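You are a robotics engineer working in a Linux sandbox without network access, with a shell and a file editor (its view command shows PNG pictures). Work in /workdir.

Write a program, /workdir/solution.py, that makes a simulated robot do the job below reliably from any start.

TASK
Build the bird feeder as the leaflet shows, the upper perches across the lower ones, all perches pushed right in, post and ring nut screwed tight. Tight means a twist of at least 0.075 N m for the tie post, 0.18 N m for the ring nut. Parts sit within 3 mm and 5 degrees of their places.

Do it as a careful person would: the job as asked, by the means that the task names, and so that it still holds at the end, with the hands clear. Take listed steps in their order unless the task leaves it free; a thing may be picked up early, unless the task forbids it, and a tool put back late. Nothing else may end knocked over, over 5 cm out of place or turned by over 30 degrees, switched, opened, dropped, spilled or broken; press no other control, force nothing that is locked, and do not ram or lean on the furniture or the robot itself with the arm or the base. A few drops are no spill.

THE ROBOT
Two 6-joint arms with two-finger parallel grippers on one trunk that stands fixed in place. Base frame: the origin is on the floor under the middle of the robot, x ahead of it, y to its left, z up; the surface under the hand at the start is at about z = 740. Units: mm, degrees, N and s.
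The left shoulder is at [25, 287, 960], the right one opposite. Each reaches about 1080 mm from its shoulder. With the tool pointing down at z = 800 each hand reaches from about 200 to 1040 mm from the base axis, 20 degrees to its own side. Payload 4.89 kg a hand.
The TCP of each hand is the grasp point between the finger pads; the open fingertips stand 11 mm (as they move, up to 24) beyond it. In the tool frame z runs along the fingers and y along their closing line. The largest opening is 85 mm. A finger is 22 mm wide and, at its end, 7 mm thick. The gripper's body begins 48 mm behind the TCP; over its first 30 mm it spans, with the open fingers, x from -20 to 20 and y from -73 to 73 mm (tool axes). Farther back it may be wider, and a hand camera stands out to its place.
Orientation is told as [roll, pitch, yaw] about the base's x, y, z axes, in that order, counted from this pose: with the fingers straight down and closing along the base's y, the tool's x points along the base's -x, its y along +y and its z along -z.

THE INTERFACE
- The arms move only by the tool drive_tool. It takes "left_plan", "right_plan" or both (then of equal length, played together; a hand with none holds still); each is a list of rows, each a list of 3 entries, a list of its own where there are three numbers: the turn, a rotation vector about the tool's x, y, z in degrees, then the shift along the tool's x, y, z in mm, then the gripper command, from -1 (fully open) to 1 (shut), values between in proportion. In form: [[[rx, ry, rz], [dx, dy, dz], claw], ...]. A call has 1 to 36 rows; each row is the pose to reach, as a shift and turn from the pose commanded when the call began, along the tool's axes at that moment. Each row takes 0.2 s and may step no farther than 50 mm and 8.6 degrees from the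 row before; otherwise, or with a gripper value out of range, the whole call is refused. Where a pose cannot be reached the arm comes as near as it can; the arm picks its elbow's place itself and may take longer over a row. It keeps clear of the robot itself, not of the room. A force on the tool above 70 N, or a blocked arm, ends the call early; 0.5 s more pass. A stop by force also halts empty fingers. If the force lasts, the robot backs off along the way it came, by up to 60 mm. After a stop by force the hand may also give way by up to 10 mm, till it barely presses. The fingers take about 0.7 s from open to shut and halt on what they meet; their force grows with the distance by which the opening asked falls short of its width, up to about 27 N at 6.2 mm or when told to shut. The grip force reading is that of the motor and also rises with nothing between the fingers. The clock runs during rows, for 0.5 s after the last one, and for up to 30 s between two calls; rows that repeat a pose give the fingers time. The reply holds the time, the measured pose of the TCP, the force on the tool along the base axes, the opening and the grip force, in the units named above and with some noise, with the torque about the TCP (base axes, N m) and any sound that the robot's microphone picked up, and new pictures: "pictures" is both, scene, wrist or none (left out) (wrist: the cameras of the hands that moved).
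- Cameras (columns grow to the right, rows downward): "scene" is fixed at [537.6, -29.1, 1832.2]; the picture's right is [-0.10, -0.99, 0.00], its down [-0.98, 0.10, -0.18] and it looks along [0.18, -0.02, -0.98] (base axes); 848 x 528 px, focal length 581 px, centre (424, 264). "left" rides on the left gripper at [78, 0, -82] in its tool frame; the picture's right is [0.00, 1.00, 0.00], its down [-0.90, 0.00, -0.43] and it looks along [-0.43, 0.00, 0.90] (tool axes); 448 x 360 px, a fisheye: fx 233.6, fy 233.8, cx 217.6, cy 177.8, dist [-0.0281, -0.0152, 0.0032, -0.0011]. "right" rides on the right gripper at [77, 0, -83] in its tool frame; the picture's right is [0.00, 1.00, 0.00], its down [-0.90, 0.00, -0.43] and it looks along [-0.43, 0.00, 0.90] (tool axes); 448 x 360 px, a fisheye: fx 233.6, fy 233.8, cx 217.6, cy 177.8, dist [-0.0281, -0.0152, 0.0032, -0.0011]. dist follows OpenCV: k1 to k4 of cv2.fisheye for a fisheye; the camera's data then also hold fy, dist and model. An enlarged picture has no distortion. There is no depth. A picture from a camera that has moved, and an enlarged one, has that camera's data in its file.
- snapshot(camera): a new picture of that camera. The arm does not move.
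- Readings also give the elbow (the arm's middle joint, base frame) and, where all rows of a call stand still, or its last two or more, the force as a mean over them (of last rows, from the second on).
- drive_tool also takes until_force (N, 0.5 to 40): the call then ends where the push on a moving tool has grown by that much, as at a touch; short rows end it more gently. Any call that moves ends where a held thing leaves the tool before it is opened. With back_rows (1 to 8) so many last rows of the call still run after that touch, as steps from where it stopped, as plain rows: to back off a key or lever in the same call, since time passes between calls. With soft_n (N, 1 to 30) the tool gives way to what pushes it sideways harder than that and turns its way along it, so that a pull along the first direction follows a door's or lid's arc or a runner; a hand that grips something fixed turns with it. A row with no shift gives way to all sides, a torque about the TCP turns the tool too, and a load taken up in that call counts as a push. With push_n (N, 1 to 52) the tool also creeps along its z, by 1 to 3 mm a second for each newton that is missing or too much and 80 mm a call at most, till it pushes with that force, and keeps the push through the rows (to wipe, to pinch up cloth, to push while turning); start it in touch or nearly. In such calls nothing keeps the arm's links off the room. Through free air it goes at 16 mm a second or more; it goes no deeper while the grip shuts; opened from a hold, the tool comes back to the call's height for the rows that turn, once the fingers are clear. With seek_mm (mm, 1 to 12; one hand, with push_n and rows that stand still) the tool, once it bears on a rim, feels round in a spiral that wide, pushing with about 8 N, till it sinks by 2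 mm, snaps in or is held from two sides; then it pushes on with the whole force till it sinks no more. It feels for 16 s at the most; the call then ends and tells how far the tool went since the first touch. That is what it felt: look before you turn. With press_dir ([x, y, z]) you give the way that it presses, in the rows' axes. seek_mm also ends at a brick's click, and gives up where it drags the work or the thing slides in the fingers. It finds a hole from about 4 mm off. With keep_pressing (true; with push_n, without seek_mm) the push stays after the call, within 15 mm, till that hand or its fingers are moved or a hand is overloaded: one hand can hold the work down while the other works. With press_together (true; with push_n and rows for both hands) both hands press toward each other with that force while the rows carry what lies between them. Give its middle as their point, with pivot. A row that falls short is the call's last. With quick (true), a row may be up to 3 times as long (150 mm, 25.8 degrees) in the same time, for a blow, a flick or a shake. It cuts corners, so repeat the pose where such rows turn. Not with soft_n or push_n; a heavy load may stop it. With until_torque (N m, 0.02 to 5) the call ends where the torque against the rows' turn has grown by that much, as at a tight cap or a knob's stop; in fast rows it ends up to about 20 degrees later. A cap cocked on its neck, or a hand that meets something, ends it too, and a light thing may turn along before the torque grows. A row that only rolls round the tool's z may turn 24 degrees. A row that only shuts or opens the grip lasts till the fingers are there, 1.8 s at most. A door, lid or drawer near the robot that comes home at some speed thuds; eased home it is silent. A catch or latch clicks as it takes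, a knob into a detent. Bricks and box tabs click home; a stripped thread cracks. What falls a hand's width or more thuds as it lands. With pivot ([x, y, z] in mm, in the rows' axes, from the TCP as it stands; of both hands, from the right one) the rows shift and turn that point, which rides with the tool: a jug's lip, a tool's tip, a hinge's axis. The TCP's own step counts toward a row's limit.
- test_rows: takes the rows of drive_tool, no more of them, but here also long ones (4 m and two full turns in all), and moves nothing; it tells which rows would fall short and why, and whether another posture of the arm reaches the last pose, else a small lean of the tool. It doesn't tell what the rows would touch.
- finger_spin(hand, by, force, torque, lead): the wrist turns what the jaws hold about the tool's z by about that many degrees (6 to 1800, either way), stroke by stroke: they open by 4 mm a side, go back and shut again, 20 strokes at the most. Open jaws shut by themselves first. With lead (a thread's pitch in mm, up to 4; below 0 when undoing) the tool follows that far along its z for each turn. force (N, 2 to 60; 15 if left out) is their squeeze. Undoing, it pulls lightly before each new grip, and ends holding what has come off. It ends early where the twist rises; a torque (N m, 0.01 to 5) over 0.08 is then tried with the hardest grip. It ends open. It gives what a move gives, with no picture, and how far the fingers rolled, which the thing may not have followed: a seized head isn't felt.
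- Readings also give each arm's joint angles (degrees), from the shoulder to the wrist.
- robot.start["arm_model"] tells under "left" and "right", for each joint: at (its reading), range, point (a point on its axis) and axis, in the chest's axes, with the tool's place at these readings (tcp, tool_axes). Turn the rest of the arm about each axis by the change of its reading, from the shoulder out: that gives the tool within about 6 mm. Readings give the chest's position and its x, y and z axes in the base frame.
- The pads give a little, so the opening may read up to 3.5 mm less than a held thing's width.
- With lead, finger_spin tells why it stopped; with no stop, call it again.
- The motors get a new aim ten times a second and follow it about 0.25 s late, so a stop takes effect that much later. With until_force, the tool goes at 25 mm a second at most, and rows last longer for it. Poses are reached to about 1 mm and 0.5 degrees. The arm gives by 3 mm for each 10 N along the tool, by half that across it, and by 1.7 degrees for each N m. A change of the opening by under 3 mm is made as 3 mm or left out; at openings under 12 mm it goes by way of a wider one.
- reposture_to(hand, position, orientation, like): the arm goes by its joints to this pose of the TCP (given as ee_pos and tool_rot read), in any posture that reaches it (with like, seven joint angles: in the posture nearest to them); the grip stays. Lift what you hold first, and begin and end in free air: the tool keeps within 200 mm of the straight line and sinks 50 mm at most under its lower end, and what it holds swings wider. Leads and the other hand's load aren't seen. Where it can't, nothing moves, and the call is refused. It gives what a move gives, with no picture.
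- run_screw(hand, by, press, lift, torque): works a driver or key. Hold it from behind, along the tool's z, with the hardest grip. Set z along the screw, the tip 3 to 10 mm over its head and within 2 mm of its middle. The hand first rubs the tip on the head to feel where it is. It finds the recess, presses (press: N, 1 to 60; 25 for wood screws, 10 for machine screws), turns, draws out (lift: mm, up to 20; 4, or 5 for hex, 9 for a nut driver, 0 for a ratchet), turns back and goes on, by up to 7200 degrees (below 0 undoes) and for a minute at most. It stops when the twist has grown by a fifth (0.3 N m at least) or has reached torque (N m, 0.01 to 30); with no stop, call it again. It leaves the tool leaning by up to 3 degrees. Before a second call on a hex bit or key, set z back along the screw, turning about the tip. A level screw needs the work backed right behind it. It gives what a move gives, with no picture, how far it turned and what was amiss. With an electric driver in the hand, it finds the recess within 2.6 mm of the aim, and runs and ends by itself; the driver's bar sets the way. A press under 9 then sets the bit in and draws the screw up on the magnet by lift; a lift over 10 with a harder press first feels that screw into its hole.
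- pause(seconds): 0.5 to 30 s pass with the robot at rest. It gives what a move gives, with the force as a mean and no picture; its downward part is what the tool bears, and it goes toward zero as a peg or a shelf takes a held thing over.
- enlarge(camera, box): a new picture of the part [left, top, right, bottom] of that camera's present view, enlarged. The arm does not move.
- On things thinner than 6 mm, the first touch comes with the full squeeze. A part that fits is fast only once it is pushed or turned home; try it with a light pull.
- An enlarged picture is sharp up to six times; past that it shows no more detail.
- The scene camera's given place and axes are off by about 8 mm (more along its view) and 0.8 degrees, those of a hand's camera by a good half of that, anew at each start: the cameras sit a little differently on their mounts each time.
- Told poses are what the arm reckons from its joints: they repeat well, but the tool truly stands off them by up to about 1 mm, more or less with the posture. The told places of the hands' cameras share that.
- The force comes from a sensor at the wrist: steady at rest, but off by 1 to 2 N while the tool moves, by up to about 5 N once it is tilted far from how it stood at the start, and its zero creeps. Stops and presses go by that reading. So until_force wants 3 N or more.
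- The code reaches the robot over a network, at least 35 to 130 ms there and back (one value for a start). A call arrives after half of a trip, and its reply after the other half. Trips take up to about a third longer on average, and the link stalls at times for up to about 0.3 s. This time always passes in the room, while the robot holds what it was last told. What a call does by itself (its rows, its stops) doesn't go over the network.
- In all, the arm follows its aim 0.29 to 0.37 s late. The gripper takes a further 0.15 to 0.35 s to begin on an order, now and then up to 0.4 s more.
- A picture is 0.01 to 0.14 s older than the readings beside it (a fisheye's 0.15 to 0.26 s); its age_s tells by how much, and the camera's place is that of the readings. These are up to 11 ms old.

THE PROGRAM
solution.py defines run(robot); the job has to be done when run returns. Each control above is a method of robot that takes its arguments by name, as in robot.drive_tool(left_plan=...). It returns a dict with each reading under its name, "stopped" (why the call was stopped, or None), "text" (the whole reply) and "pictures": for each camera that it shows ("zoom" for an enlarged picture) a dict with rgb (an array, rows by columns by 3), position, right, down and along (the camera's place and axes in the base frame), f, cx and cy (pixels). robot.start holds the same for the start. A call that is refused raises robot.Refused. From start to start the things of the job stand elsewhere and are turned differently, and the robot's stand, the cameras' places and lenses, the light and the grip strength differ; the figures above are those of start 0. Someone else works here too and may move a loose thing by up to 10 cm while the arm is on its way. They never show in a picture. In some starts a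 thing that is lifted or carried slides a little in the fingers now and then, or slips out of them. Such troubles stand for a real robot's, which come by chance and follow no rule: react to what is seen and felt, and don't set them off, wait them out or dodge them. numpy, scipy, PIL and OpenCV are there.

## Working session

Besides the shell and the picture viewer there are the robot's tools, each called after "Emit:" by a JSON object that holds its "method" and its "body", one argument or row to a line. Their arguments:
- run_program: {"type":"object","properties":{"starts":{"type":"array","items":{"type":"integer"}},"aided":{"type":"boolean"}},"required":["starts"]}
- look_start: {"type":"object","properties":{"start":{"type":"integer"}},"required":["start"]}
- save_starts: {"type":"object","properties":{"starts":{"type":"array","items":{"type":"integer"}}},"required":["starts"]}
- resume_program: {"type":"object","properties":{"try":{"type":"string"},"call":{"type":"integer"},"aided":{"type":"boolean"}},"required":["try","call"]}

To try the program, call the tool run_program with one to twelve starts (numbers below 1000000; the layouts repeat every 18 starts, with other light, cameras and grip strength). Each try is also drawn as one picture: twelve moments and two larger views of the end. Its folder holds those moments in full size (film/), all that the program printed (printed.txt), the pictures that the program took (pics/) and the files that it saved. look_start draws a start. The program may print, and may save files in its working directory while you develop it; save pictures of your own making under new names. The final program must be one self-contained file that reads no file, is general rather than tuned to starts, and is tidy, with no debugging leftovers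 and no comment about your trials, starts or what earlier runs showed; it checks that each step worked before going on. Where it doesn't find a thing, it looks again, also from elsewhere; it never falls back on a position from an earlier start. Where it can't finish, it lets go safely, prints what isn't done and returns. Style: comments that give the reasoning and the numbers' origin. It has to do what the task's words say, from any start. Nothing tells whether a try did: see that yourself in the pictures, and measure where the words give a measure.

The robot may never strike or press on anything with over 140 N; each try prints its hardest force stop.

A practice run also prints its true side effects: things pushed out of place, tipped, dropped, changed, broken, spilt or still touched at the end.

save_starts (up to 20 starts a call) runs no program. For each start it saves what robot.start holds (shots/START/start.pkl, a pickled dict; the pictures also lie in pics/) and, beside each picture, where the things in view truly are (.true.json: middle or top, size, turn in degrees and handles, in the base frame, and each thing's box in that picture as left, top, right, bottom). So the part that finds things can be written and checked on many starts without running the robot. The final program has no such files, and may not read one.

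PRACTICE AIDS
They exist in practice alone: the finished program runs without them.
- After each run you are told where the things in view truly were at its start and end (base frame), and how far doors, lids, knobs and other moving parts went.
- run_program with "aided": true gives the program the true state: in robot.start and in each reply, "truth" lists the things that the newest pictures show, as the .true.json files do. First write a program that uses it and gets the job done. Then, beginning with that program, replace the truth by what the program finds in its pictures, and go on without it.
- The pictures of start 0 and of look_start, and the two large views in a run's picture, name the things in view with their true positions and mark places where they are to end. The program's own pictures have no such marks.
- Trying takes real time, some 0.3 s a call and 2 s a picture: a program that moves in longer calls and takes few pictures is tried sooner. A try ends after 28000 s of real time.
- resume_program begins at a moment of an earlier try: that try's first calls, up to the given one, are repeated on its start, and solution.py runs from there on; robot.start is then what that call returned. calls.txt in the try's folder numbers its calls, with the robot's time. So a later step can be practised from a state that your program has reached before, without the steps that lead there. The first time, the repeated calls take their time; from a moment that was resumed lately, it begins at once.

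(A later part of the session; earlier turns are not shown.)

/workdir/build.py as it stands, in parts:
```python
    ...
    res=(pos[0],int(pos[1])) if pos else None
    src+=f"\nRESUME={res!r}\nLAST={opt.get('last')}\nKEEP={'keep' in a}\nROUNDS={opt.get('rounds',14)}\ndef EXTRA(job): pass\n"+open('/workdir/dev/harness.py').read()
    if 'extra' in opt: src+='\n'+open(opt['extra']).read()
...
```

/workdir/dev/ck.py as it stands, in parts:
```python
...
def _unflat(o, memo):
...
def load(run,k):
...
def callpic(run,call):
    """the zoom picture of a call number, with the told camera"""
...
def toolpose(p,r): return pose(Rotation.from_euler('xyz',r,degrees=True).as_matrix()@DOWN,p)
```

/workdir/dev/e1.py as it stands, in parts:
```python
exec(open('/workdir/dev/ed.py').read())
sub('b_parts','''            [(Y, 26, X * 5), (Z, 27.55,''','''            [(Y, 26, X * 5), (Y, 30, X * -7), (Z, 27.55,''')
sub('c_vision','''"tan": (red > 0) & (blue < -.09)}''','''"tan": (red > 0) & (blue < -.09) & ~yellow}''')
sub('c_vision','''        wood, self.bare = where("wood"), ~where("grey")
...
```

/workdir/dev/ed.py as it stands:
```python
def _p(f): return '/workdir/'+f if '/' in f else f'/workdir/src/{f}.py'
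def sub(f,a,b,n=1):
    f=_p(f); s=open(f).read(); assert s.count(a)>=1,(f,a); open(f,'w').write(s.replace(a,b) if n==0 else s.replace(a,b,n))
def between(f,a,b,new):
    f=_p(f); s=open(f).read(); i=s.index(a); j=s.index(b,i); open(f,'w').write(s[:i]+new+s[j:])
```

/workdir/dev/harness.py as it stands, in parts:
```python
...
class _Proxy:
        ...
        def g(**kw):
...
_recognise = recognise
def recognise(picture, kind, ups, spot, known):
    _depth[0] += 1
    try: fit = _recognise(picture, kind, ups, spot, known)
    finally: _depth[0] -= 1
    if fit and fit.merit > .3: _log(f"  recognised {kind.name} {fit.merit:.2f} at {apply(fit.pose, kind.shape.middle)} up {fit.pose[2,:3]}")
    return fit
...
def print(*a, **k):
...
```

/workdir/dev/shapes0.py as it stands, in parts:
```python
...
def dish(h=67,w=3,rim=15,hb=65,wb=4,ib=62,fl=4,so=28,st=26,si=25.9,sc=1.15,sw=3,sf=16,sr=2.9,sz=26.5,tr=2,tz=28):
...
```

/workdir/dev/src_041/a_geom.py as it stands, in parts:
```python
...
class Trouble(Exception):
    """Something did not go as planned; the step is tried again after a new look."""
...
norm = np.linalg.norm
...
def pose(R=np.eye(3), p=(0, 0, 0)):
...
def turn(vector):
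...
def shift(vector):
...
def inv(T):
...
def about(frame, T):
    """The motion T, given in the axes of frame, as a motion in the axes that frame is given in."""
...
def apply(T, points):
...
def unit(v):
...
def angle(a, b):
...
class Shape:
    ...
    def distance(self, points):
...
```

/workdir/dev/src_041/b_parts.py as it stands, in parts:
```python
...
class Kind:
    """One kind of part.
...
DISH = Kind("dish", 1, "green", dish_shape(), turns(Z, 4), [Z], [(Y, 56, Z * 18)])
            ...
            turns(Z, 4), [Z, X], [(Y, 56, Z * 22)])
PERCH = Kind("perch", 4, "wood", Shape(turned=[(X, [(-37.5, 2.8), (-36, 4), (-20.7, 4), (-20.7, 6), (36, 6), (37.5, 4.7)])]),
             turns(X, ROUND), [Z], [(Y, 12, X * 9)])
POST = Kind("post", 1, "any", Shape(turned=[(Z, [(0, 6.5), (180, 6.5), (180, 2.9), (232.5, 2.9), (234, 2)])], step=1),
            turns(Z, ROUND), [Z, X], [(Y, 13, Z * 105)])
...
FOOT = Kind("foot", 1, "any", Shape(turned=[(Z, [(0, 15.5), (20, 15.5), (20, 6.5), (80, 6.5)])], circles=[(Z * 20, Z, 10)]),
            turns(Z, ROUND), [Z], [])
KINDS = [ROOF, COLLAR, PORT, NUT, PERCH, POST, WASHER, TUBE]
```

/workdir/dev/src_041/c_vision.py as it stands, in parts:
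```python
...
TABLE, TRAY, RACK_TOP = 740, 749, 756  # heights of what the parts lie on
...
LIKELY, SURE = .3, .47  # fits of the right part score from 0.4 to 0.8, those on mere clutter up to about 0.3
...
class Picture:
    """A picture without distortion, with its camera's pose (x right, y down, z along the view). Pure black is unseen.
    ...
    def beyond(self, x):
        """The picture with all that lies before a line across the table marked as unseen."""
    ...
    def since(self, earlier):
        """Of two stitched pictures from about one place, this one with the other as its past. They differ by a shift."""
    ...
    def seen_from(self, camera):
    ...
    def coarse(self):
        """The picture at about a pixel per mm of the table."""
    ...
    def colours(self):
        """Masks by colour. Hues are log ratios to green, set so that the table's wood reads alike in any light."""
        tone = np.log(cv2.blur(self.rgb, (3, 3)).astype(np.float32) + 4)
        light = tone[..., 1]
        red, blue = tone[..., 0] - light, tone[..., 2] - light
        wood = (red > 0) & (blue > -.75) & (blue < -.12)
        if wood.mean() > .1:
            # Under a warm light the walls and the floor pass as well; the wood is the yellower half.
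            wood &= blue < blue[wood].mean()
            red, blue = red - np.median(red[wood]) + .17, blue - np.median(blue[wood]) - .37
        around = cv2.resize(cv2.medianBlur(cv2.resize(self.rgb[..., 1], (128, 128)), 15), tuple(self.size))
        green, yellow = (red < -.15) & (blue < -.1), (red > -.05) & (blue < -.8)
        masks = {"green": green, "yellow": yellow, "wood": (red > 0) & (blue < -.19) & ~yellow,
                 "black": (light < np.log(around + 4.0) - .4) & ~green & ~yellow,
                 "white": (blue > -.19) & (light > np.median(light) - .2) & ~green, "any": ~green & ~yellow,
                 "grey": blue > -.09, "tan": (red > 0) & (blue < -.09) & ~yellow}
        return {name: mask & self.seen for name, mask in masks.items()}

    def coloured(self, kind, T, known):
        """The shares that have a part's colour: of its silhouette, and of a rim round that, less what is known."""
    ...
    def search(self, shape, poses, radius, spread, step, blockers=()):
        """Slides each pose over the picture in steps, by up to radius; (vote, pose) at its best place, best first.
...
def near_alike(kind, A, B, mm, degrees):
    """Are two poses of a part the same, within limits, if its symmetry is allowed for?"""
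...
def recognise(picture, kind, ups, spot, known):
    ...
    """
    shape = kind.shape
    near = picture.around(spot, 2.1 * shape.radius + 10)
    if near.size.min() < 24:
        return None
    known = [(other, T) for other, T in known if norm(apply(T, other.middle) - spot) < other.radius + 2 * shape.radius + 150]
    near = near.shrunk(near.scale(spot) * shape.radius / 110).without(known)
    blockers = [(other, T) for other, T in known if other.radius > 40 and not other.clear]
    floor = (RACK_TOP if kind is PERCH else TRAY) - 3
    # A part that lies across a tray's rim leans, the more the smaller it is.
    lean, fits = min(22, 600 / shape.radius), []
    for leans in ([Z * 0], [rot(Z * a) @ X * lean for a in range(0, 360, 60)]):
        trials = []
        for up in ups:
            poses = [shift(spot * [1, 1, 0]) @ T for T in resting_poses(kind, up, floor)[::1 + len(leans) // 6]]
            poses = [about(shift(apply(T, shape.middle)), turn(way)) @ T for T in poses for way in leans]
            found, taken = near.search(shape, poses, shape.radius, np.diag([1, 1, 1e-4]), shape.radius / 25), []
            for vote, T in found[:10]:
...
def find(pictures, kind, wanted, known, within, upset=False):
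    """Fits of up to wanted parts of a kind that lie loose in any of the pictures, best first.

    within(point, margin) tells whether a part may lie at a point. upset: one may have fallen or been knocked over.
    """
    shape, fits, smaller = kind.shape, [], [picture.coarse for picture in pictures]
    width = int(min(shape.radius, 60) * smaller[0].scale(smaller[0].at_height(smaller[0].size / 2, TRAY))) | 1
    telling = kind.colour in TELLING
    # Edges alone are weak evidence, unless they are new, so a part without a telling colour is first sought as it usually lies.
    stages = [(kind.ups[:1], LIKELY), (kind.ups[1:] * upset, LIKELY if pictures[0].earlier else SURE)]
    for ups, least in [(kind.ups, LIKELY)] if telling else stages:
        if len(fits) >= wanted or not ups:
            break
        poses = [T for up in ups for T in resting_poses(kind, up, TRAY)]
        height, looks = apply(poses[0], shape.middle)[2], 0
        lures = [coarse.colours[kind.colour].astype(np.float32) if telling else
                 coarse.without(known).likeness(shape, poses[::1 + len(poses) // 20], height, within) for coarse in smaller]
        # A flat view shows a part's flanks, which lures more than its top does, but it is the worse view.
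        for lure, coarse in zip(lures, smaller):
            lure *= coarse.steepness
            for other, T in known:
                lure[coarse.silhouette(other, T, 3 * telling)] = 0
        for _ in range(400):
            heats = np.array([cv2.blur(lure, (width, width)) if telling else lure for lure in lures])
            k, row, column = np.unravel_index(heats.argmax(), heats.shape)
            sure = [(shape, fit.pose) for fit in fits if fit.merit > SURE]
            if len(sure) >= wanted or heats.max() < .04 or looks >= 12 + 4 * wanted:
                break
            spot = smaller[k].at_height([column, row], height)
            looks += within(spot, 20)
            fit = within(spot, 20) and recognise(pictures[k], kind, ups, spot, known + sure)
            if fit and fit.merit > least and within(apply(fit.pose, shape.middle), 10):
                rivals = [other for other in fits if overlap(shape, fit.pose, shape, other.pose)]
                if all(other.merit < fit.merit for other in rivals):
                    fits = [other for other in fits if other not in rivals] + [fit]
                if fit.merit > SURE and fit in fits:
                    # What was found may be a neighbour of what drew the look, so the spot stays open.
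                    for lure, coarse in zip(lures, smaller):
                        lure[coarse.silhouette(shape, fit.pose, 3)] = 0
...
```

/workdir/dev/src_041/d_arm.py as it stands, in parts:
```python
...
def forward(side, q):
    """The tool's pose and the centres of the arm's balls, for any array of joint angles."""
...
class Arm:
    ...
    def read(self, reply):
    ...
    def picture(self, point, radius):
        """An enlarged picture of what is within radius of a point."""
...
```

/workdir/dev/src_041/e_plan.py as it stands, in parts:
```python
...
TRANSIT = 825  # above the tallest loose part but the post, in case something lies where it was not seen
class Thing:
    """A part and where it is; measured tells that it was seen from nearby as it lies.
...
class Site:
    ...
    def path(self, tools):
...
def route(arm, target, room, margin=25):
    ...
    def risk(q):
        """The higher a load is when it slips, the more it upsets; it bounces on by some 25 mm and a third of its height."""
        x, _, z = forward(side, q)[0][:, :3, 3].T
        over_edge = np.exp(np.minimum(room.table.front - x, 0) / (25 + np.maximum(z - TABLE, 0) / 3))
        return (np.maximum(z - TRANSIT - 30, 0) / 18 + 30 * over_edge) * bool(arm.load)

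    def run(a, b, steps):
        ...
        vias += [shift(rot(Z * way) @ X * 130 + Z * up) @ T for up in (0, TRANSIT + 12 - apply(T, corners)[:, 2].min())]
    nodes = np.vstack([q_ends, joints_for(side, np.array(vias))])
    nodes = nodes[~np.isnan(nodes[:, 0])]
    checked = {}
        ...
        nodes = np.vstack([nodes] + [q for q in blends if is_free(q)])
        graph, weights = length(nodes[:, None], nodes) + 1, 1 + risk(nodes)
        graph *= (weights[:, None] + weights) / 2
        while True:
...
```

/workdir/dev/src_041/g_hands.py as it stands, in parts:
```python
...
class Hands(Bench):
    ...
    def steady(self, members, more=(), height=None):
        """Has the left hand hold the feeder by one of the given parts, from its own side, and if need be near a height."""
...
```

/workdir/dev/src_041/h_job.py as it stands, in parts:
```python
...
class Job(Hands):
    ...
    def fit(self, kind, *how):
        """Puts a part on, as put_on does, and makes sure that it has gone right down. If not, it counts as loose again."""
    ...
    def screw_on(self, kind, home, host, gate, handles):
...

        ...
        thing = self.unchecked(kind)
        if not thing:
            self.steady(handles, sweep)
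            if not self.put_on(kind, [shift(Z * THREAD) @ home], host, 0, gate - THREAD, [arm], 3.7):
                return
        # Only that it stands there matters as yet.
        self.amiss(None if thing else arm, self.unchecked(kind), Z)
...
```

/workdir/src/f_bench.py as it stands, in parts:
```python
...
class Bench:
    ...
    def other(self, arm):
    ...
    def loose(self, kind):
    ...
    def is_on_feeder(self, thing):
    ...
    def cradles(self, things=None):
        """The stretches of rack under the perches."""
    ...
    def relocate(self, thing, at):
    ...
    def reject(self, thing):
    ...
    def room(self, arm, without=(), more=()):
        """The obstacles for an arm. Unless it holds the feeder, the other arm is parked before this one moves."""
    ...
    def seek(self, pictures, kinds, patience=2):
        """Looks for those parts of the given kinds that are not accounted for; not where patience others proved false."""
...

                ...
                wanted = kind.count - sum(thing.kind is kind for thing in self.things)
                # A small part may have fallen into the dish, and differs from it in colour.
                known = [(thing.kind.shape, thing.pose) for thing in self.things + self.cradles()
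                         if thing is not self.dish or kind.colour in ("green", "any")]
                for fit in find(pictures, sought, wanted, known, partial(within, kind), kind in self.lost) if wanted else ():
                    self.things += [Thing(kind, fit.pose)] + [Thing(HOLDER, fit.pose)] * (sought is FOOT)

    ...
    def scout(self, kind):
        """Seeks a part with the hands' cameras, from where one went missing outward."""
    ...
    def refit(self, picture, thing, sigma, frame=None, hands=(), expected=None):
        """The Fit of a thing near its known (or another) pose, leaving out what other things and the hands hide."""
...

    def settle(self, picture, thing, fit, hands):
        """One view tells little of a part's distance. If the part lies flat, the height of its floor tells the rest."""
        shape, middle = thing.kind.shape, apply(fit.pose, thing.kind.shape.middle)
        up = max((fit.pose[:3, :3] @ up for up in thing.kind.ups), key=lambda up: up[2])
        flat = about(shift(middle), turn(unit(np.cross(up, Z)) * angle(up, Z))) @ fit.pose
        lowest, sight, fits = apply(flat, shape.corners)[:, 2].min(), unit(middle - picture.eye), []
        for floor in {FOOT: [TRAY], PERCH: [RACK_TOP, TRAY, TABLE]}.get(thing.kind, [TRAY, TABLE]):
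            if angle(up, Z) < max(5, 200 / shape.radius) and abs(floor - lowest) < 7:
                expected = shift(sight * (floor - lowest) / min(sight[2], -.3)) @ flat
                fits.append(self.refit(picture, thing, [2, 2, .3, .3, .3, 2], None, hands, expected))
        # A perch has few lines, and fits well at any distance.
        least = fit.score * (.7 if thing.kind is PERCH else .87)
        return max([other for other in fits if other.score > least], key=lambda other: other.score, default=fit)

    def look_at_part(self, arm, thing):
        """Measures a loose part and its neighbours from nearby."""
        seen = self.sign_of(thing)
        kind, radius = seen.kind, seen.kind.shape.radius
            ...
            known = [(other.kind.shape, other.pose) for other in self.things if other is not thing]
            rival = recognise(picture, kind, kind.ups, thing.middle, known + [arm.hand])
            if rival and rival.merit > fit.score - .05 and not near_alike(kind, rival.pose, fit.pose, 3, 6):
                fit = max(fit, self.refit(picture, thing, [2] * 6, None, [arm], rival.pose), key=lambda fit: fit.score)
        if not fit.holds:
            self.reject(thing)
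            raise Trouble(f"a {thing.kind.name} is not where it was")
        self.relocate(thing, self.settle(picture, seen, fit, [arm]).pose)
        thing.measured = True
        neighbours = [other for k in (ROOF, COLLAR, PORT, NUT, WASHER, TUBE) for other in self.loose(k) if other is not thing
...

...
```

View /workdir/pics/m.png

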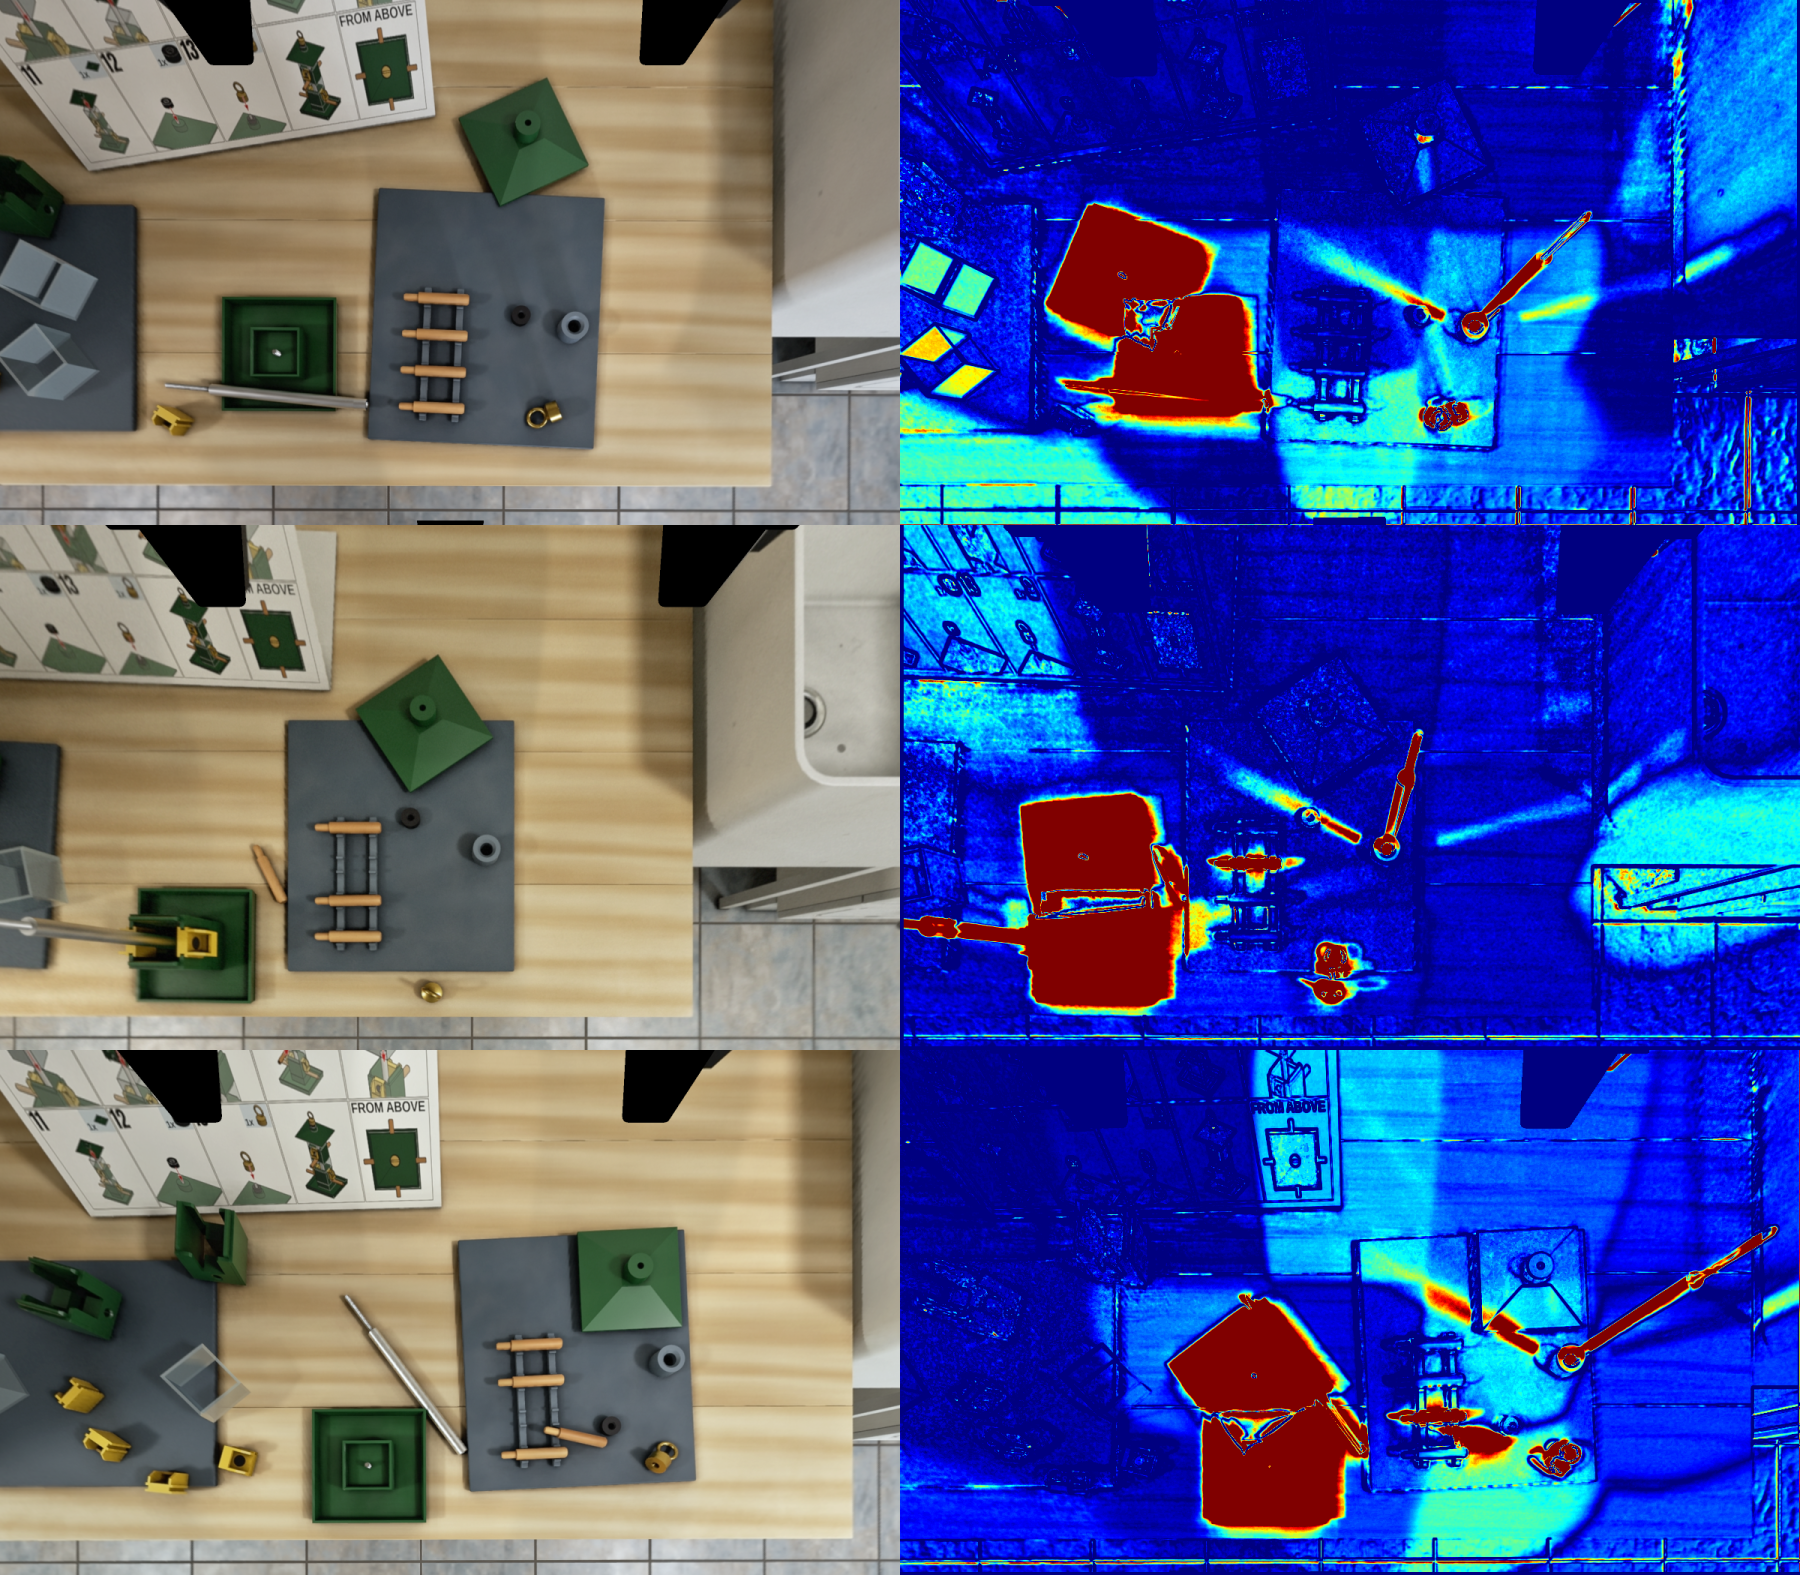

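```bash
cd /workdir/dev; cat > /tmp/e.py <<'E'
exec(open('/workdir/dev/ed.py').read())
sub('c_vision','''        if wood.mean() > .1:
            # Under a warm light''','''        gauged = wood.mean() > .1
        if gauged:
            # Under a warm light''')
sub('c_vision','''        return {name: mask & self.seen for name, mask in masks.items()}
''','''        masks["orange"] = masks["wood"] & (red > .17 * gauged)  # the perches are redder than most of the table
        return {name: mask & self.fresh for name, mask in masks.items()}

    @cached_property
    def fresh(self):
        """What is seen; with an earlier picture, only what differs from it by more than a soft shadow or a pixel's shift."""
        if not self.earlier:
            return self.seen
        now, then = (np.log(cv2.blur(picture.rgb, (3, 3)).astype(np.float32) + 12) for picture in (self, self.earlier))
        now -= np.median((now - then)[self.seen & self.earlier.seen], axis=0)
        return self.seen & (np.maximum(now - cv2.dilate(then, None), cv2.erode(then, None) - now).max(2) > .15)
''')
sub('b_parts','Kind("perch", 4, "wood"','Kind("perch", 4, "orange"')
E
python3 /tmp/e.py
cat > /tmp/t4.py <<'E'
import sys; sys.path.insert(0,'/workdir/dev')
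from ck import *
from ck import _unflat
import lab
D=pickle.load(open('/workdir/runs/040_start165/drops.pkl','rb'))
def pic(d): return Picture(cv2.imdecode(d['rgb'],1),d['camera'],d['f'],d['centre'])
NM={'seed dish':'dish','port collar':'collar','feeding port':'port','perch':'perch','seed tube':'tube','feeder roof':'roof','rain washer':'washer','tie post':'post','ring nut':'ring nut'}
past=[pic(d) for d in D[0]['pics']]
_r=lab.recognise; log=[]
def recognise(picture,kind,ups,spot,known):
    f=_r(picture,kind,ups,spot,known)
    if f and f.score>.27: log.append((kind.name,apply(f.pose,kind.shape.middle),f.score,f.merit,picture.coarse.coloured(kind,f.pose,known)[0]))
    return f
lab.recognise=recognise
cases=[(_unflat(e['job'],{}),[pic(d).since(q) for d,q in zip(e['pics'],past)],[(NM.get(x['name']),x['centre']) for x in e['truth']]) for e in D[1:]]
S=pickle.load(open('/workdir/data/since.pkl','rb'))
for run,k,i,kind,c in (('041_start173',2,0,POST,(724,-31,761)),('041_start173',2,1,POST,(724,-31,761)),('041_start174',13,3,PERCH,(746,-21,746)),('041_start172',2,0,POST,(740,-30,746))):
    j=load(run,k)
    for t in j.loose(kind): 
        j.things.remove(t); j.lost[kind]=t.middle
    j.mistaken=[]
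    cases.append((j,[Picture(cv2.imdecode(d[0],1),*d[1:]).since(q) for d,q in zip(S[run][i],j.past)],[(kind.name,c)]))
for j,ps,truth in cases[int(sys.argv[1])::int(sys.argv[2])]:
    n0=list(j.things); t0=time.time(); log.clear()
    j.seek(ps,KINDS)
    err=lambda name,m:min([norm(m-c) for n,c in truth if n==name],default=-1)
    print([f"{t.kind.name}:{err(t.kind.name,t.middle):.0f}" for t in j.things if t not in n0],'missing',{k.name:k.count-sum(t.kind is k for t in j.things) for k in KINDS if k.count>sum(t.kind is k for t in j.things)},f'{time.time()-t0:.0f}s')
    print('     ',' | '.join(f'{n} e{err(n,m):.0f} s{s:.2f} m{me:.2f} f{fi:.2f}' for n,m,s,me,fi in log)[:420],flush=True)
E
(python3 /tmp/t4.py 0 2 > /tmp/o0 2>&1 & python3 /tmp/t4.py 1 2 > /tmp/o1 2>&1; wait); cat /tmp/o0 /tmp/o1
```

```text
['ring nut:-1', 'perch:9', 'washer:3', 'tube:2'] missing {} 28s
      ring nut e-1 s0.34 m0.34 f0.63 | ring nut e-1 s0.38 m0.38 f0.51 | ring nut e-1 s0.39 m0.39 f0.51 | ring nut e-1 s0.36 m0.36 f0.63 | ring nut e-1 s0.36 m0.36 f0.64 | perch e6 s0.34 m0.34 f0.99 | perch e60 s0.42 m-0.38 f0.00 | perch e134 s0.30 m-0.50 f0.00 | perch e9 s0.34 m0.34 f0.99 | perch e122 s0.30 m-0.50 f0.00 | perch e60 s0.42 m-0.38 f0.00 | perch e164 s0.29 m-0.51 f0.00 | perch e119 s0.29 m-0.51 f0.00 | perch e
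['roof:3', 'collar:1', 'port:2', 'ring nut:-1', 'perch:12', 'post:4', 'washer:3', 'tube:1', 'tube:11'] missing {'perch': 2} 56s
      roof e3 s0.51 m0.65 f0.93 | collar e3 s0.28 m0.37 f0.76 | collar e1 s0.48 m0.55 f0.66 | port e2 s0.70 m0.62 f0.83 | ring nut e-1 s0.30 m0.30 f0.43 | ring nut e-1 s0.37 m0.37 f0.55 | ring nut e-1 s0.39 m0.39 f0.55 | ring nut e-1 s0.32 m0.32 f0.40 | ring nut e-1 s0.41 m0.27 f0.11 | perch e130 s0.34 m-0.46 f0.00 | perch e132 s0.29 m-0.51 f0.00 | perch e110 s0.32 m-0.48 f0.00 | perch e53 s0.38 m-0.42 f0.00 | perch e57 s0
['post:7'] missing {} 12s
      post e8 s0.31 m0.31 f0.94 | post e8 s0.31 m0.31 f0.94 | post e8 s0.31 m0.31 f0.94 | post e11 s0.28 m0.28 f0.95 | post e7 s0.32 m0.32 f0.94 | post e8 s0.32 m0.32 f0.94
['post:207'] missing {} 6s
      post e207 s0.35 m0.35 f0.99
['ring nut:-1', 'perch:0', 'perch:19', 'perch:5', 'washer:3', 'tube:4', 'tube:3'] missing {} 22s
      ring nut e-1 s0.48 m0.48 f0.42 | perch e0 s0.52 m0.52 f0.98 | perch e5 s0.35 m0.35 f0.99 | perch e60 s0.43 m-0.37 f0.00 | perch e108 s0.29 m-0.51 f0.00 | perch e100 s0.28 m-0.52 f0.00 | perch e19 s0.37 m0.37 f0.96 | perch e8 s0.32 m0.32 f0.98 | perch e121 s0.29 m-0.51 f0.00 | perch e81 s0.28 m-0.51 f0.01 | perch e53 s0.37 m-0.43 f0.00 | perch e117 s0.29 m-0.51 f0.00 | perch e119 s0.31 m-0.49 f0.00 | perch e177 s0.31 
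[] missing {'post': 1} 12s
      post e12 s0.28 m0.28 f0.98 | post e12 s0.27 m0.27 f0.93 | post e13 s0.28 m0.28 f0.94 | post e11 s0.28 m0.28 f0.94
['ring nut:-1', 'perch:13'] missing {} 18s
      ring nut e-1 s0.42 m0.42 f0.62 | ring nut e-1 s0.34 m0.34 f0.63 | ring nut e-1 s0.30 m0.02 f0.07 | ring nut e-1 s0.30 m0.05 f0.00 | ring nut e-1 s0.35 m0.35 f0.63 | perch e13 s0.30 m0.30 f0.94 | perch e120 s0.33 m-0.47 f0.00 | perch e120 s0.33 m-0.47 f0.00 | perch e64 s0.29 m-0.51 f0.00 | perch e142 s0.41 m-0.41 f0.00 | perch e24 s0.31 m0.20 f0.69 | perch e12 s0.29 m0.29 f0.95 | perch e120 s0.31 m-0.49 f0.00
```

```bash
cd /workdir; for d in runs/0[23][0-9]_* runs/040_*; do [ -f $d/printed.txt ] && [ -f $d/log.txt ] && { n=$(grep -c "^===" $d/log.txt); [ $n -gt 8 ] && echo "$(basename $d) steps $n: $(grep -v INJ $d/printed.txt | head -5 | cut -c1-70 | tr '\n' '|')"; }; done 2>/dev/null | cut -c1-260; grep -E "recognised post|fit post" runs/041_start172/log.txt | head -5
```

```text
021_start56 steps 19: 
021_start57 steps 18: port 1: the jaws shut to 0 mm on a part of 26 mm|perch 2: no perch can be taken|perch 2: a perch is not where it was|perch 2: no perch can be taken|perch 2: a perch is not where it was|
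021_start63 steps 18: dish: the left arm was stopped on its way (stopped in row 31 (left han|port 4: the port slipped out of the left hand|ring nut: there is no safe way to take hold of the ring nut|ring nut: there is no safe way to take hold of the ring nut|r
021_start64 steps 12: port 1: a port is not where it was|GAVE UP 11 port 4|
021_start70 steps 19: port 4: the port does not go home|
027_start108 steps 19: 
027_start111 steps 17: washer: no washer can be taken|washer: no washer can be taken|washer: a washer is not where it was|washer: a washer is not where it was|washer: no washer can be taken|
027_start117 steps 19: washer: no washer can be taken|
027_start118 steps 18: dish: the feeder is not where it was|ring nut: there is no place to put the ring nut down|ring nut: there is no place to put the ring nut down|ring nut: there is no place to put the ring nut down|ring nut: there is no place to put the ri
027_start125 steps 19: port 2: a port is not where it was|port 2: the port slipped out of the left hand|
029_start145 steps 19: port 4: the jaws shut to 0 mm on a part of 26 mm|
029_start147 steps 12: tube 1: the jaws shut to 0 mm on a part of 56 mm|collar 2: the collar slipped out of the left hand|port 4: the port slipped out of the left hand|GAVE UP 11 port 4|
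029_start148 steps 19: collar 1: a collar is not where it was|port 1: the port slipped out of the left hand|
029_start150 steps 12: GAVE UP 11 port 4|
030_start113 steps 19: 
030_start115 steps 19: tube 2: a tube is not where it was|ring nut: the ring nut is not tight yet|
030_start116 steps 19: ring nut: the ring nut is not tight yet|
030_start119 steps 19: 
030_start120 steps 19: ring nut: the ring nut is not tight yet|
030_start121 steps 19: tube 1: a tube is not where it was|
037_start110 steps 20: ring nut: the feeder is not where it was|ring nut: the ring nut is not tight yet|ring nut: the ring nut is not tight yet|
037_start111 steps 20: tube 1: a finger met something on its way in|
037_start114 steps 20: washer: the washer slipped out of the right hand|
037_start118 steps 20: 
037_start123 steps 20: port 4: the port slipped out of the left hand|
037_start124 steps 20: last look at the perches: the feeder is not where it was|last look at the perches: the feeder is not to be seen|
037_start150 steps 20: ring nut: the ring nut is not tight yet|
038_start122 steps 15: tube 2: the tube slipped out of the left hand|tube 2: a tube is not where it was|tube 2: a tube is not where it was|tube 2: a tube is not where it was|tube 2: a tube is not where it was|
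038_start160 steps 20: collar 1: the collar slipped out of the left hand|port 4: the jaws shut to 0 mm on a part of 30 mm|
038_start161 steps 20: 
038_start163 steps 20: washer: the jaws shut to 0 mm on a part of 22 mm|washer: the washer slipped out of the right hand|
038_start164 steps 18: ring nut: the ring nut slipped out of the right hand|ring nut: a ring nut is not to be found|ring nut: a ring nut is not to be found|ring nut: a ring nut is not to be found|ring nut: a ring nut is not to be found|
  recognised post 0.57 at [ 820.5 -191.1  752.2] up [ 1. -0. -0.]
  #169 fit post 0.38 n248 at [ 822.8 -190.2  746.7] moved [ 2.3  0.9 -5.5  0.4 -0.5 -0.1] vs truth [-0.2 -1.2 -0.3] 0.1s
  recognised post 0.44 at [ 818.5 -189.6  750.9] up [ 1. -0. -0.]
  #169 fit post 0.45 n206 at [ 818.5 -189.6  750.9] moved [-0. -0.  0.  0. -0.  0.] vs truth [-4.5 -0.6  3.9] 0.1s
  #169 fit post 0.38 n206 at [ 821.1 -187.9  755.4] moved [-0.2 -0.4  0.  -0.   0.  -0.2] vs truth [-1.9  1.1  8.4] 0.1s
```

```bash
cd /workdir/dev; cat > /tmp/e.py <<'E'
exec(open('/workdir/dev/ed.py').read())
# floors
sub('c_vision','def recognise(picture, kind, ups, spot, known):\n    """The best Fit of a part that lies near a spot with one of the given directions up, or None.',
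 'def recognise(picture, kind, ups, spot, known, floor=TRAY - 3):\n    """The best Fit of a part that lies near a spot, about as high as floor, with one of the given directions up; or None.')
sub('c_vision','''    floor = (RACK_TOP if kind is PERCH else TRAY) - 3
''','')
between('c_vision','    # Edges alone are weak evidence','        if len(fits) >= wanted or not ups','''    # Edges alone are weak evidence, unless they are new, so a part without a telling colour is first sought as it usually lies.
    usual, fallen = (kind.ups[:1], RACK_TOP if kind is PERCH else TRAY), (kind.ups[kind is not PERCH:] * upset, TRAY)
    stages = [(*usual, LIKELY), (*fallen, LIKELY if kind is PERCH else SURE)]
    if telling or pictures[0].earlier:
        stages = [(kind.ups, TRAY, LIKELY - .06 * (not telling))]
    for ups, floor, least in stages:
''')
sub('c_vision','''            lure *= coarse.steepness
''','''            lure *= coarse.steepness * cv2.dilate(coarse.colours[kind.colour].astype(np.uint8), np.ones((width // 3, width // 3)))
''')
sub('c_vision','recognise(pictures[k], kind, ups, spot, known + sure)','recognise(pictures[k], kind, ups, spot, known + sure, floor - 3)')
sub('f_bench','''                # A small part may have fallen into the dish, and differs from it in colour.
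                known = [(thing.kind.shape, thing.pose) for thing in self.things + self.cradles()
                         if thing is not self.dish or kind.colour in ("green", "any")]
''','''                # A part may have fallen on the dish, and differs from it in colour.
                known = [(thing.kind.shape, thing.pose) for thing in self.things + self.cradles()
                         if thing is not self.dish or kind.colour == "green" or kind not in self.lost]
''')
between('f_bench','    def settle(','    def look_at_part','''    def settle(self, picture, thing, fit, hands):
        """One view tells little of a part's distance. If the part lies flat, the height of its floor tells the rest."""
        kind, shape, middle = thing.kind, thing.kind.shape, apply(fit.pose, thing.kind.shape.middle)
        up = max((fit.pose[:3, :3] @ up for up in kind.ups), key=lambda up: up[2])
        flat = about(shift(middle), turn(unit(np.cross(up, Z)) * angle(up, Z))) @ fit.pose
        lowest, sight, fits = apply(flat, shape.corners)[:, 2].min(), unit(middle - picture.eye), []
        floors = {FOOT: [TRAY], PERCH: [RACK_TOP, TRAY, TABLE]}.get(kind, [TRAY, TABLE])
        # A perch has few lines, and fits well at any distance.
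        reach, least = (12, .7 * fit.score) if kind is PERCH else (7, .87 * fit.score)
        for floor in [TABLE + 3.8, TABLE + 15] if self.is_on_feeder(thing) else floors:  # the dish's floor and its rim
            if angle(up, Z) < max(5, 200 / shape.radius) and abs(floor - lowest) < reach:
                expected = shift(sight * (floor - lowest) / min(sight[2], -.3)) @ flat
                if DISH.shape.distance(apply(inv(self.dish.pose) @ expected, shape.skin)).min() > -1.2:
                    fits.append(self.refit(picture, thing, [2, 2, .3, .3, .3, 2], None, hands, expected))
        return max([other for other in fits if other.score > least], key=lambda other: other.score, default=fit)

''')
sub('f_bench','''        if not fit.holds:
            self.reject(thing)
            raise Trouble(f"a {thing.kind.name} is not where it was")
        self.relocate(thing, self.settle(picture, seen, fit, [arm]).pose)
''','''        settled = self.settle(picture, seen, fit, [arm])
        # On bare wood a perch has faint edges, but its deeper colour shows.
        if not (fit.holds or settled.holds or kind is PERCH and np.subtract(*picture.coloured(kind, settled.pose, [arm.hand])) > .5):
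            self.reject(thing)
            raise Trouble(f"a {thing.kind.name} is not where it was")
        self.relocate(thing, settled.pose)
''')
sub('f_bench','''            if rival and rival.merit > fit.score - .05 and not near_alike(kind, rival.pose, fit.pose, 3, 6):''',
'''            if rival and rival.merit > fit.score - .05 and not near_alike(kind, rival.pose, fit.pose, 3, 6):''')
sub('f_bench','''            rival = recognise(picture, kind, kind.ups, thing.middle, known + [arm.hand])''',
'''            rival = recognise(picture.beyond(self.table.front + 4), kind, kind.ups, thing.middle, known + [arm.hand])''')
sub('e_plan','''        x, _, z = forward(side, q)[0][:, :3, 3].T
        over_edge = np.exp(np.minimum(room.table.front - x, 0) / (25 + np.maximum(z - TABLE, 0) / 3))
        return (np.maximum(z - TRANSIT - 30, 0) / 18 + 30 * over_edge) * bool(arm.load)
''','''        x, _, z = (forward(side, q)[0] @ arm.hold @ shift(arm.load.kind.shape.middle))[:, :3, 3].T
        over_edge = np.exp(np.minimum(room.table.front - x, 0) / (25 + np.maximum(z - TABLE, 0) / 3))
        return np.maximum(z - TRANSIT - 15, 0) / 18 + 30 * over_edge
''')
sub('e_plan','1 + risk(nodes)','1 + (risk(nodes) if arm.load else np.zeros(len(nodes)))')
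sub('h_job','''        if not thing:
            self.steady(handles, sweep)
''','''        if not thing:
            if not any(other.kind is kind for other in self.things):
                self.scout(kind)  # first, as it may lie where the left hand is to go
            self.steady(handles, sweep)
''')
sub('dev/harness.py','def recognise(picture, kind, ups, spot, known):','def recognise(picture, kind, *a):')
sub('dev/harness.py','_recognise(picture, kind, ups, spot, known)','_recognise(picture, kind, *a)')
E
python3 /tmp/e.py; sed -i 's/def recognise(picture,kind,ups,spot,known):/def recognise(picture,kind,ups,spot,known,*a):/; s/_r(picture,kind,ups,spot,known)/_r(picture,kind,ups,spot,known,*a)/' /tmp/t4.py fl.py; sed -i 's/(740,-30,746)/(823,-189,747)/' /tmp/t4.py; cp /tmp/t4.py t_since.py
(python3 /tmp/t4.py 0 2 > /tmp/o0 2>&1 & python3 /tmp/t4.py 1 2 > /tmp/o1 2>&1; wait); cat /tmp/o0 /tmp/o1 | cut -c1-300
```

```text
['ring nut:-1', 'perch:2', 'washer:3', 'tube:1'] missing {} 33s
      ring nut e-1 s0.34 m0.34 f0.63 | ring nut e-1 s0.38 m0.38 f0.51 | ring nut e-1 s0.39 m0.39 f0.51 | ring nut e-1 s0.36 m0.36 f0.63 | ring nut e-1 s0.36 m0.36 f0.64 | perch e2 s0.38 m0.38 f0.99 | perch e2 s0.34 m0.34 f0.99 | perch e125 s0.28 m-0.51 f0.00 | perch e163 s0.27 m-0.53 f0.00 | perch e
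['roof:3', 'collar:1', 'port:2', 'ring nut:-1', 'perch:4', 'post:3', 'washer:526', 'tube:2', 'tube:1'] missing {'perch': 2} 50s
      roof e3 s0.51 m0.65 f0.93 | collar e3 s0.28 m0.37 f0.76 | collar e1 s0.48 m0.55 f0.66 | port e2 s0.70 m0.62 f0.83 | ring nut e-1 s0.30 m0.30 f0.43 | ring nut e-1 s0.37 m0.37 f0.55 | ring nut e-1 s0.39 m0.39 f0.55 | ring nut e-1 s0.32 m0.32 f0.40 | ring nut e-1 s0.41 m0.27 f0.11 | perch e112 s0
['post:8'] missing {} 6s
      post e8 s0.47 m0.47 f0.96 | post e49 s0.38 m0.38 f0.83 | post e8 s0.47 m0.47 f0.96
['post:4'] missing {} 6s
      post e54 s0.38 m0.31 f0.73 | post e59 s0.36 m0.26 f0.70 | post e4 s0.58 m0.58 f0.96
['ring nut:-1', 'perch:8', 'perch:2', 'perch:9', 'washer:3', 'tube:4', 'tube:2'] missing {} 19s
      ring nut e-1 s0.48 m0.48 f0.42 | perch e8 s0.49 m0.49 f0.99 | perch e2 s0.37 m0.37 f0.99 | perch e9 s0.35 m0.35 f0.95 | perch e2 s0.32 m0.32 f0.98 | perch e3 s0.37 m0.37 f0.99 | perch e2 s0.37 m0.37 f0.99 | perch e17 s0.28 m0.28 f0.95 | washer e3 s0.43 m0.43 f0.99 | washer e3 s0.54 m0.54 f0.98
['post:15'] missing {} 6s
      post e13 s0.43 m0.43 f0.96 | post e12 s0.43 m0.43 f0.97 | post e12 s0.43 m0.43 f0.97 | post e15 s0.47 m0.47 f0.96
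['ring nut:-1', 'perch:3'] missing {} 20s
      ring nut e-1 s0.42 m0.42 f0.62 | ring nut e-1 s0.34 m0.34 f0.63 | ring nut e-1 s0.30 m0.02 f0.07 | ring nut e-1 s0.30 m0.05 f0.00 | ring nut e-1 s0.35 m0.35 f0.63 | perch e3 s0.33 m0.33 f0.95 | perch e120 s0.32 m-0.48 f0.00 | perch e178 s0.29 m-0.34 f0.18 | perch e17 s0.31 m0.21 f0.70 | perch 
```

```bash
cd /workdir/dev; cat > /tmp/e.py <<'E'
exec(open('/workdir/dev/ed.py').read())
sub('c_vision','def recognise(picture, kind, ups, spot, known, floor=TRAY - 3):\n    """The best Fit of a part that lies near a spot, about as high as floor, with one of the given directions up; or None.',
 'def recognise(picture, kind, ups, spot, known):\n    """The best Fit of a part that lies near a spot with one of the given directions up, or None.')
sub('c_vision','''    # A part that lies across a tray's rim leans''','''    floor = (RACK_TOP if kind is PERCH and not picture.earlier else TRAY) - 3
    # A part that lies across a tray's rim leans''')
between('c_vision','    # Edges alone are weak evidence','        if len(fits) >= wanted or not ups','''    # Edges alone are weak evidence, unless they are new, so a part without a telling colour is first sought as it usually lies.
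    usual, unusual = (LIKELY - .03, LIKELY - .03) if pictures[0].earlier else (LIKELY, SURE)
    for ups, least in [(kind.ups, LIKELY)] if telling else [(kind.ups[:1], usual), (kind.ups[1:] * upset, unusual)]:
''')
sub('c_vision','recognise(pictures[k], kind, ups, spot, known + sure, floor - 3)','recognise(pictures[k], kind, ups, spot, known + sure)')
E
python3 /tmp/e.py; sed -i "s/for n,m,s,me,fi in log)\[:420\]/for n,m,s,me,fi in log if me>.2 and n in ('washer','post','tube'))[:520]/" /tmp/t4.py
(python3 /tmp/t4.py 0 2 > /tmp/o0 2>&1 & python3 /tmp/t4.py 1 2 > /tmp/o1 2>&1; wait); cat /tmp/o0 /tmp/o1 | cut -c1-500
```

```text
['ring nut:-1', 'perch:2', 'washer:3', 'tube:2'] missing {} 29s
      washer e3 s0.43 m0.43 f1.00 | washer e3 s0.50 m0.50 f0.99 | tube e2 s0.54 m0.54 f0.95
['roof:3', 'collar:1', 'port:2', 'ring nut:-1', 'perch:4', 'post:3', 'washer:3', 'tube:1', 'tube:11'] missing {'perch': 2} 51s
      post e3 s0.38 m0.38 f0.92 | post e3 s0.38 m0.38 f0.92 | post e3 s0.46 m0.46 f0.91 | post e3 s0.48 m0.48 f0.91 | washer e3 s0.46 m0.46 f0.90 | tube e1 s0.67 m0.67 f0.94 | tube e11 s0.33 m0.33 f0.86 | tube e11 s0.33 m0.33 f0.86 | tube e12 s0.32 m0.32 f0.86
['post:119'] missing {} 6s
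      post e114 s0.33 m0.28 f0.75 | post e110 s0.32 m0.28 f0.76 | post e119 s0.33 m0.33 f0.84 | post e118 s0.31 m0.31 f0.83 | post e116 s0.32 m0.32 f0.83
['post:5'] missing {} 6s
      post e55 s0.30 m0.23 f0.73 | post e5 s0.52 m0.52 f0.96
['ring nut:-1', 'perch:8', 'perch:2', 'perch:9', 'washer:3', 'tube:4', 'tube:3'] missing {} 23s
      washer e3 s0.43 m0.43 f0.99 | washer e3 s0.54 m0.54 f0.98 | tube e3 s0.53 m0.53 f0.95 | tube e9 s0.31 m0.22 f0.71 | tube e4 s0.78 m0.74 f0.99
['post:109'] missing {} 6s
      post e109 s0.36 m0.32 f0.76 | post e120 s0.34 m0.29 f0.75 | post e127 s0.35 m0.31 f0.76 | post e116 s0.34 m0.29 f0.75 | post e145 s0.28 m0.28 f0.84
['ring nut:-1', 'perch:3'] missing {} 19s
      
```

```bash
cd /workdir/dev; cat > /tmp/e.py <<'E'
exec(open('/workdir/dev/ed.py').read())
sub('c_vision','''        if len(fits) >= wanted or not ups:''','''        if sum(fit.merit > SURE for fit in fits) >= wanted or not ups:''')
E
python3 /tmp/e.py; (python3 /tmp/t4.py 0 2 > /tmp/o0 2>&1 & python3 /tmp/t4.py 1 2 > /tmp/o1 2>&1; wait); cat /tmp/o0 /tmp/o1 | grep -v "^   " | cut -c1-500
cat > /tmp/p2.py <<'E'
import sys; sys.path.insert(0,'/workdir/dev')
from ck import *
import re
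def case(run,k,call,kind,at,axis=None):
    j=load(run,k); L=open(f'/workdir/runs/{run}/log.txt').read().split('\n')
    l=[l for l in L if re.match(rf'  #{call-1} \d+s [lr] ',l)][0]; a=j.left if l.split()[2]=='l' else j.right
    v=[np.array(x.split(),float) for x in re.findall(r'[pr]\[([^\]]*)\]',l)]; a.tool=toolpose(*v[:2]); a.gap=float(re.search(r' g([\d.]+)',l)[1])
    p=callpic(run,call); p=p.seen_from(about(a.tool,a.mount)@p.camera); a.picture=lambda *x:p
    j.things=[t for t in j.things if t.kind is not kind or t.home is not None]; j.steadying=None
    best=recognise(p,kind,kind.ups[-1:],np.array(at,float),[a.hand])
    if not best: return print(call,'nothing')
    th=Thing(kind,shift(at-apply(best.pose,kind.shape.middle))@best.pose); j.things.append(th)
    try: j.look_at_part(a,th); r='ok'
    except Trouble as e: r=str(e)
    print(run,call,r,th.middle,np.round(p.coloured(kind,th.pose,[a.hand]),2))
for c,at in ((551,(741.6,-25.7,757)),(601,(741.4,-26.4,757.7)),(945,(737.2,-9.2,765.3)),(691,(683.2,238.6,756.1)),(739,(691.6,241,759)),(788,(734.6,199,758.4)),(837,(733.6,106.2,762.7)),(893,(696.3,-317.6,758.9))):
    case('041_start174',12,c,PERCH,np.array(at))
for l in open('/workdir/runs/041_start173/log.txt'):
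    m=re.match(r'  #(\d+) fit post (\S+) n\d+ at \[([^\]]*)\]',l)
    if m and 'vs truth' in l: print(l.strip()[:150])
E
python3 /tmp/p2.py
```

```text
['ring nut:-1', 'perch:2', 'washer:3', 'tube:2'] missing {} 27s
['roof:3', 'collar:1', 'port:2', 'ring nut:-1', 'perch:4', 'post:3', 'washer:526', 'tube:2', 'tube:1'] missing {'perch': 2} 48s
['post:7'] missing {} 6s
['post:5'] missing {} 6s
['ring nut:-1', 'perch:8', 'perch:2', 'perch:9', 'washer:3', 'tube:4', 'tube:3'] missing {} 21s
['post:12'] missing {} 6s
['ring nut:-1', 'perch:3'] missing {} 17s
041_start174 551 ok [747.24 -21.88 745.88] [0.89 0.39]
041_start174 601 a perch is not where it was [741.4 -26.4 757.7] [0.75 0.37]
041_start174 945 ok [738.11 -25.67 760.65] [0.96 0.3 ]
041_start174 691 a perch is not where it was [683.2 238.6 756.1] [0.48 0.23]
041_start174 739 a perch is not where it was [691.6 241.  759. ] [0.37 0.21]
041_start174 788 a perch is not where it was [734.6 199.  758.4] [0.16 0.16]
041_start174 837 a perch is not where it was [733.6 106.2 762.7] [0.25 0.11]
041_start174 893 ok [ 711.76 -319.93  760.91] [0.43 0.15]
#280 fit post 0.50 n225 at [725.2 -33.4 761.2] moved [-4.5 -2.1  6.  -2.9  0.3  0.1] vs truth [-0.8  0.6  0.2] 0.1s
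#280 fit post 0.44 n217 at [726.4 -32.  755.4] moved [ 0.1  1.5  0.   0.  -0.   0.4] vs truth [ 0.4  2.  -5.6] 0.0s
#294 fit post 0.45 n210 at [725.9 -33.2 761.8] moved [ 0.7  0.2  0.6 -0.8  0.1  0.3] vs truth [-1.1 -0.2  0.8] 0.1s
#294 fit post 0.45 n212 at [725.4 -34.3 755.4] moved [-0.8 -4.5  0.  -0.   0.   0.6] vs truth [-1.6 -1.3 -5.6] 0.0s
#405 fit post 0.50 n224 at [725.1 -32.1 761. ] moved [-2.5 -0.9  4.4 -2.5  0.2  0.2] vs truth [-0.9 -0.1  0. ] 0.1s
#405 fit post 0.44 n218 at [726.3 -30.7 755.4] moved [ 0.1  1.4  0.   0.  -0.   0.3] vs truth [ 0.3  1.3 -5.6] 0.0s
#419 fit post 0.47 n213 at [724.8 -32.8 761.9] moved [-0.3 -0.7  0.9  0.7 -0.   0.2] vs truth [-1.2 -0.8  0.9] 0.1s
#419 fit post 0.41 n213 at [724.7 -33.7 755.4] moved [-0.5 -4.2  0.  -0.   0.  -0. ] vs truth [-1.3 -1.7 -5.6] 0.1s
```

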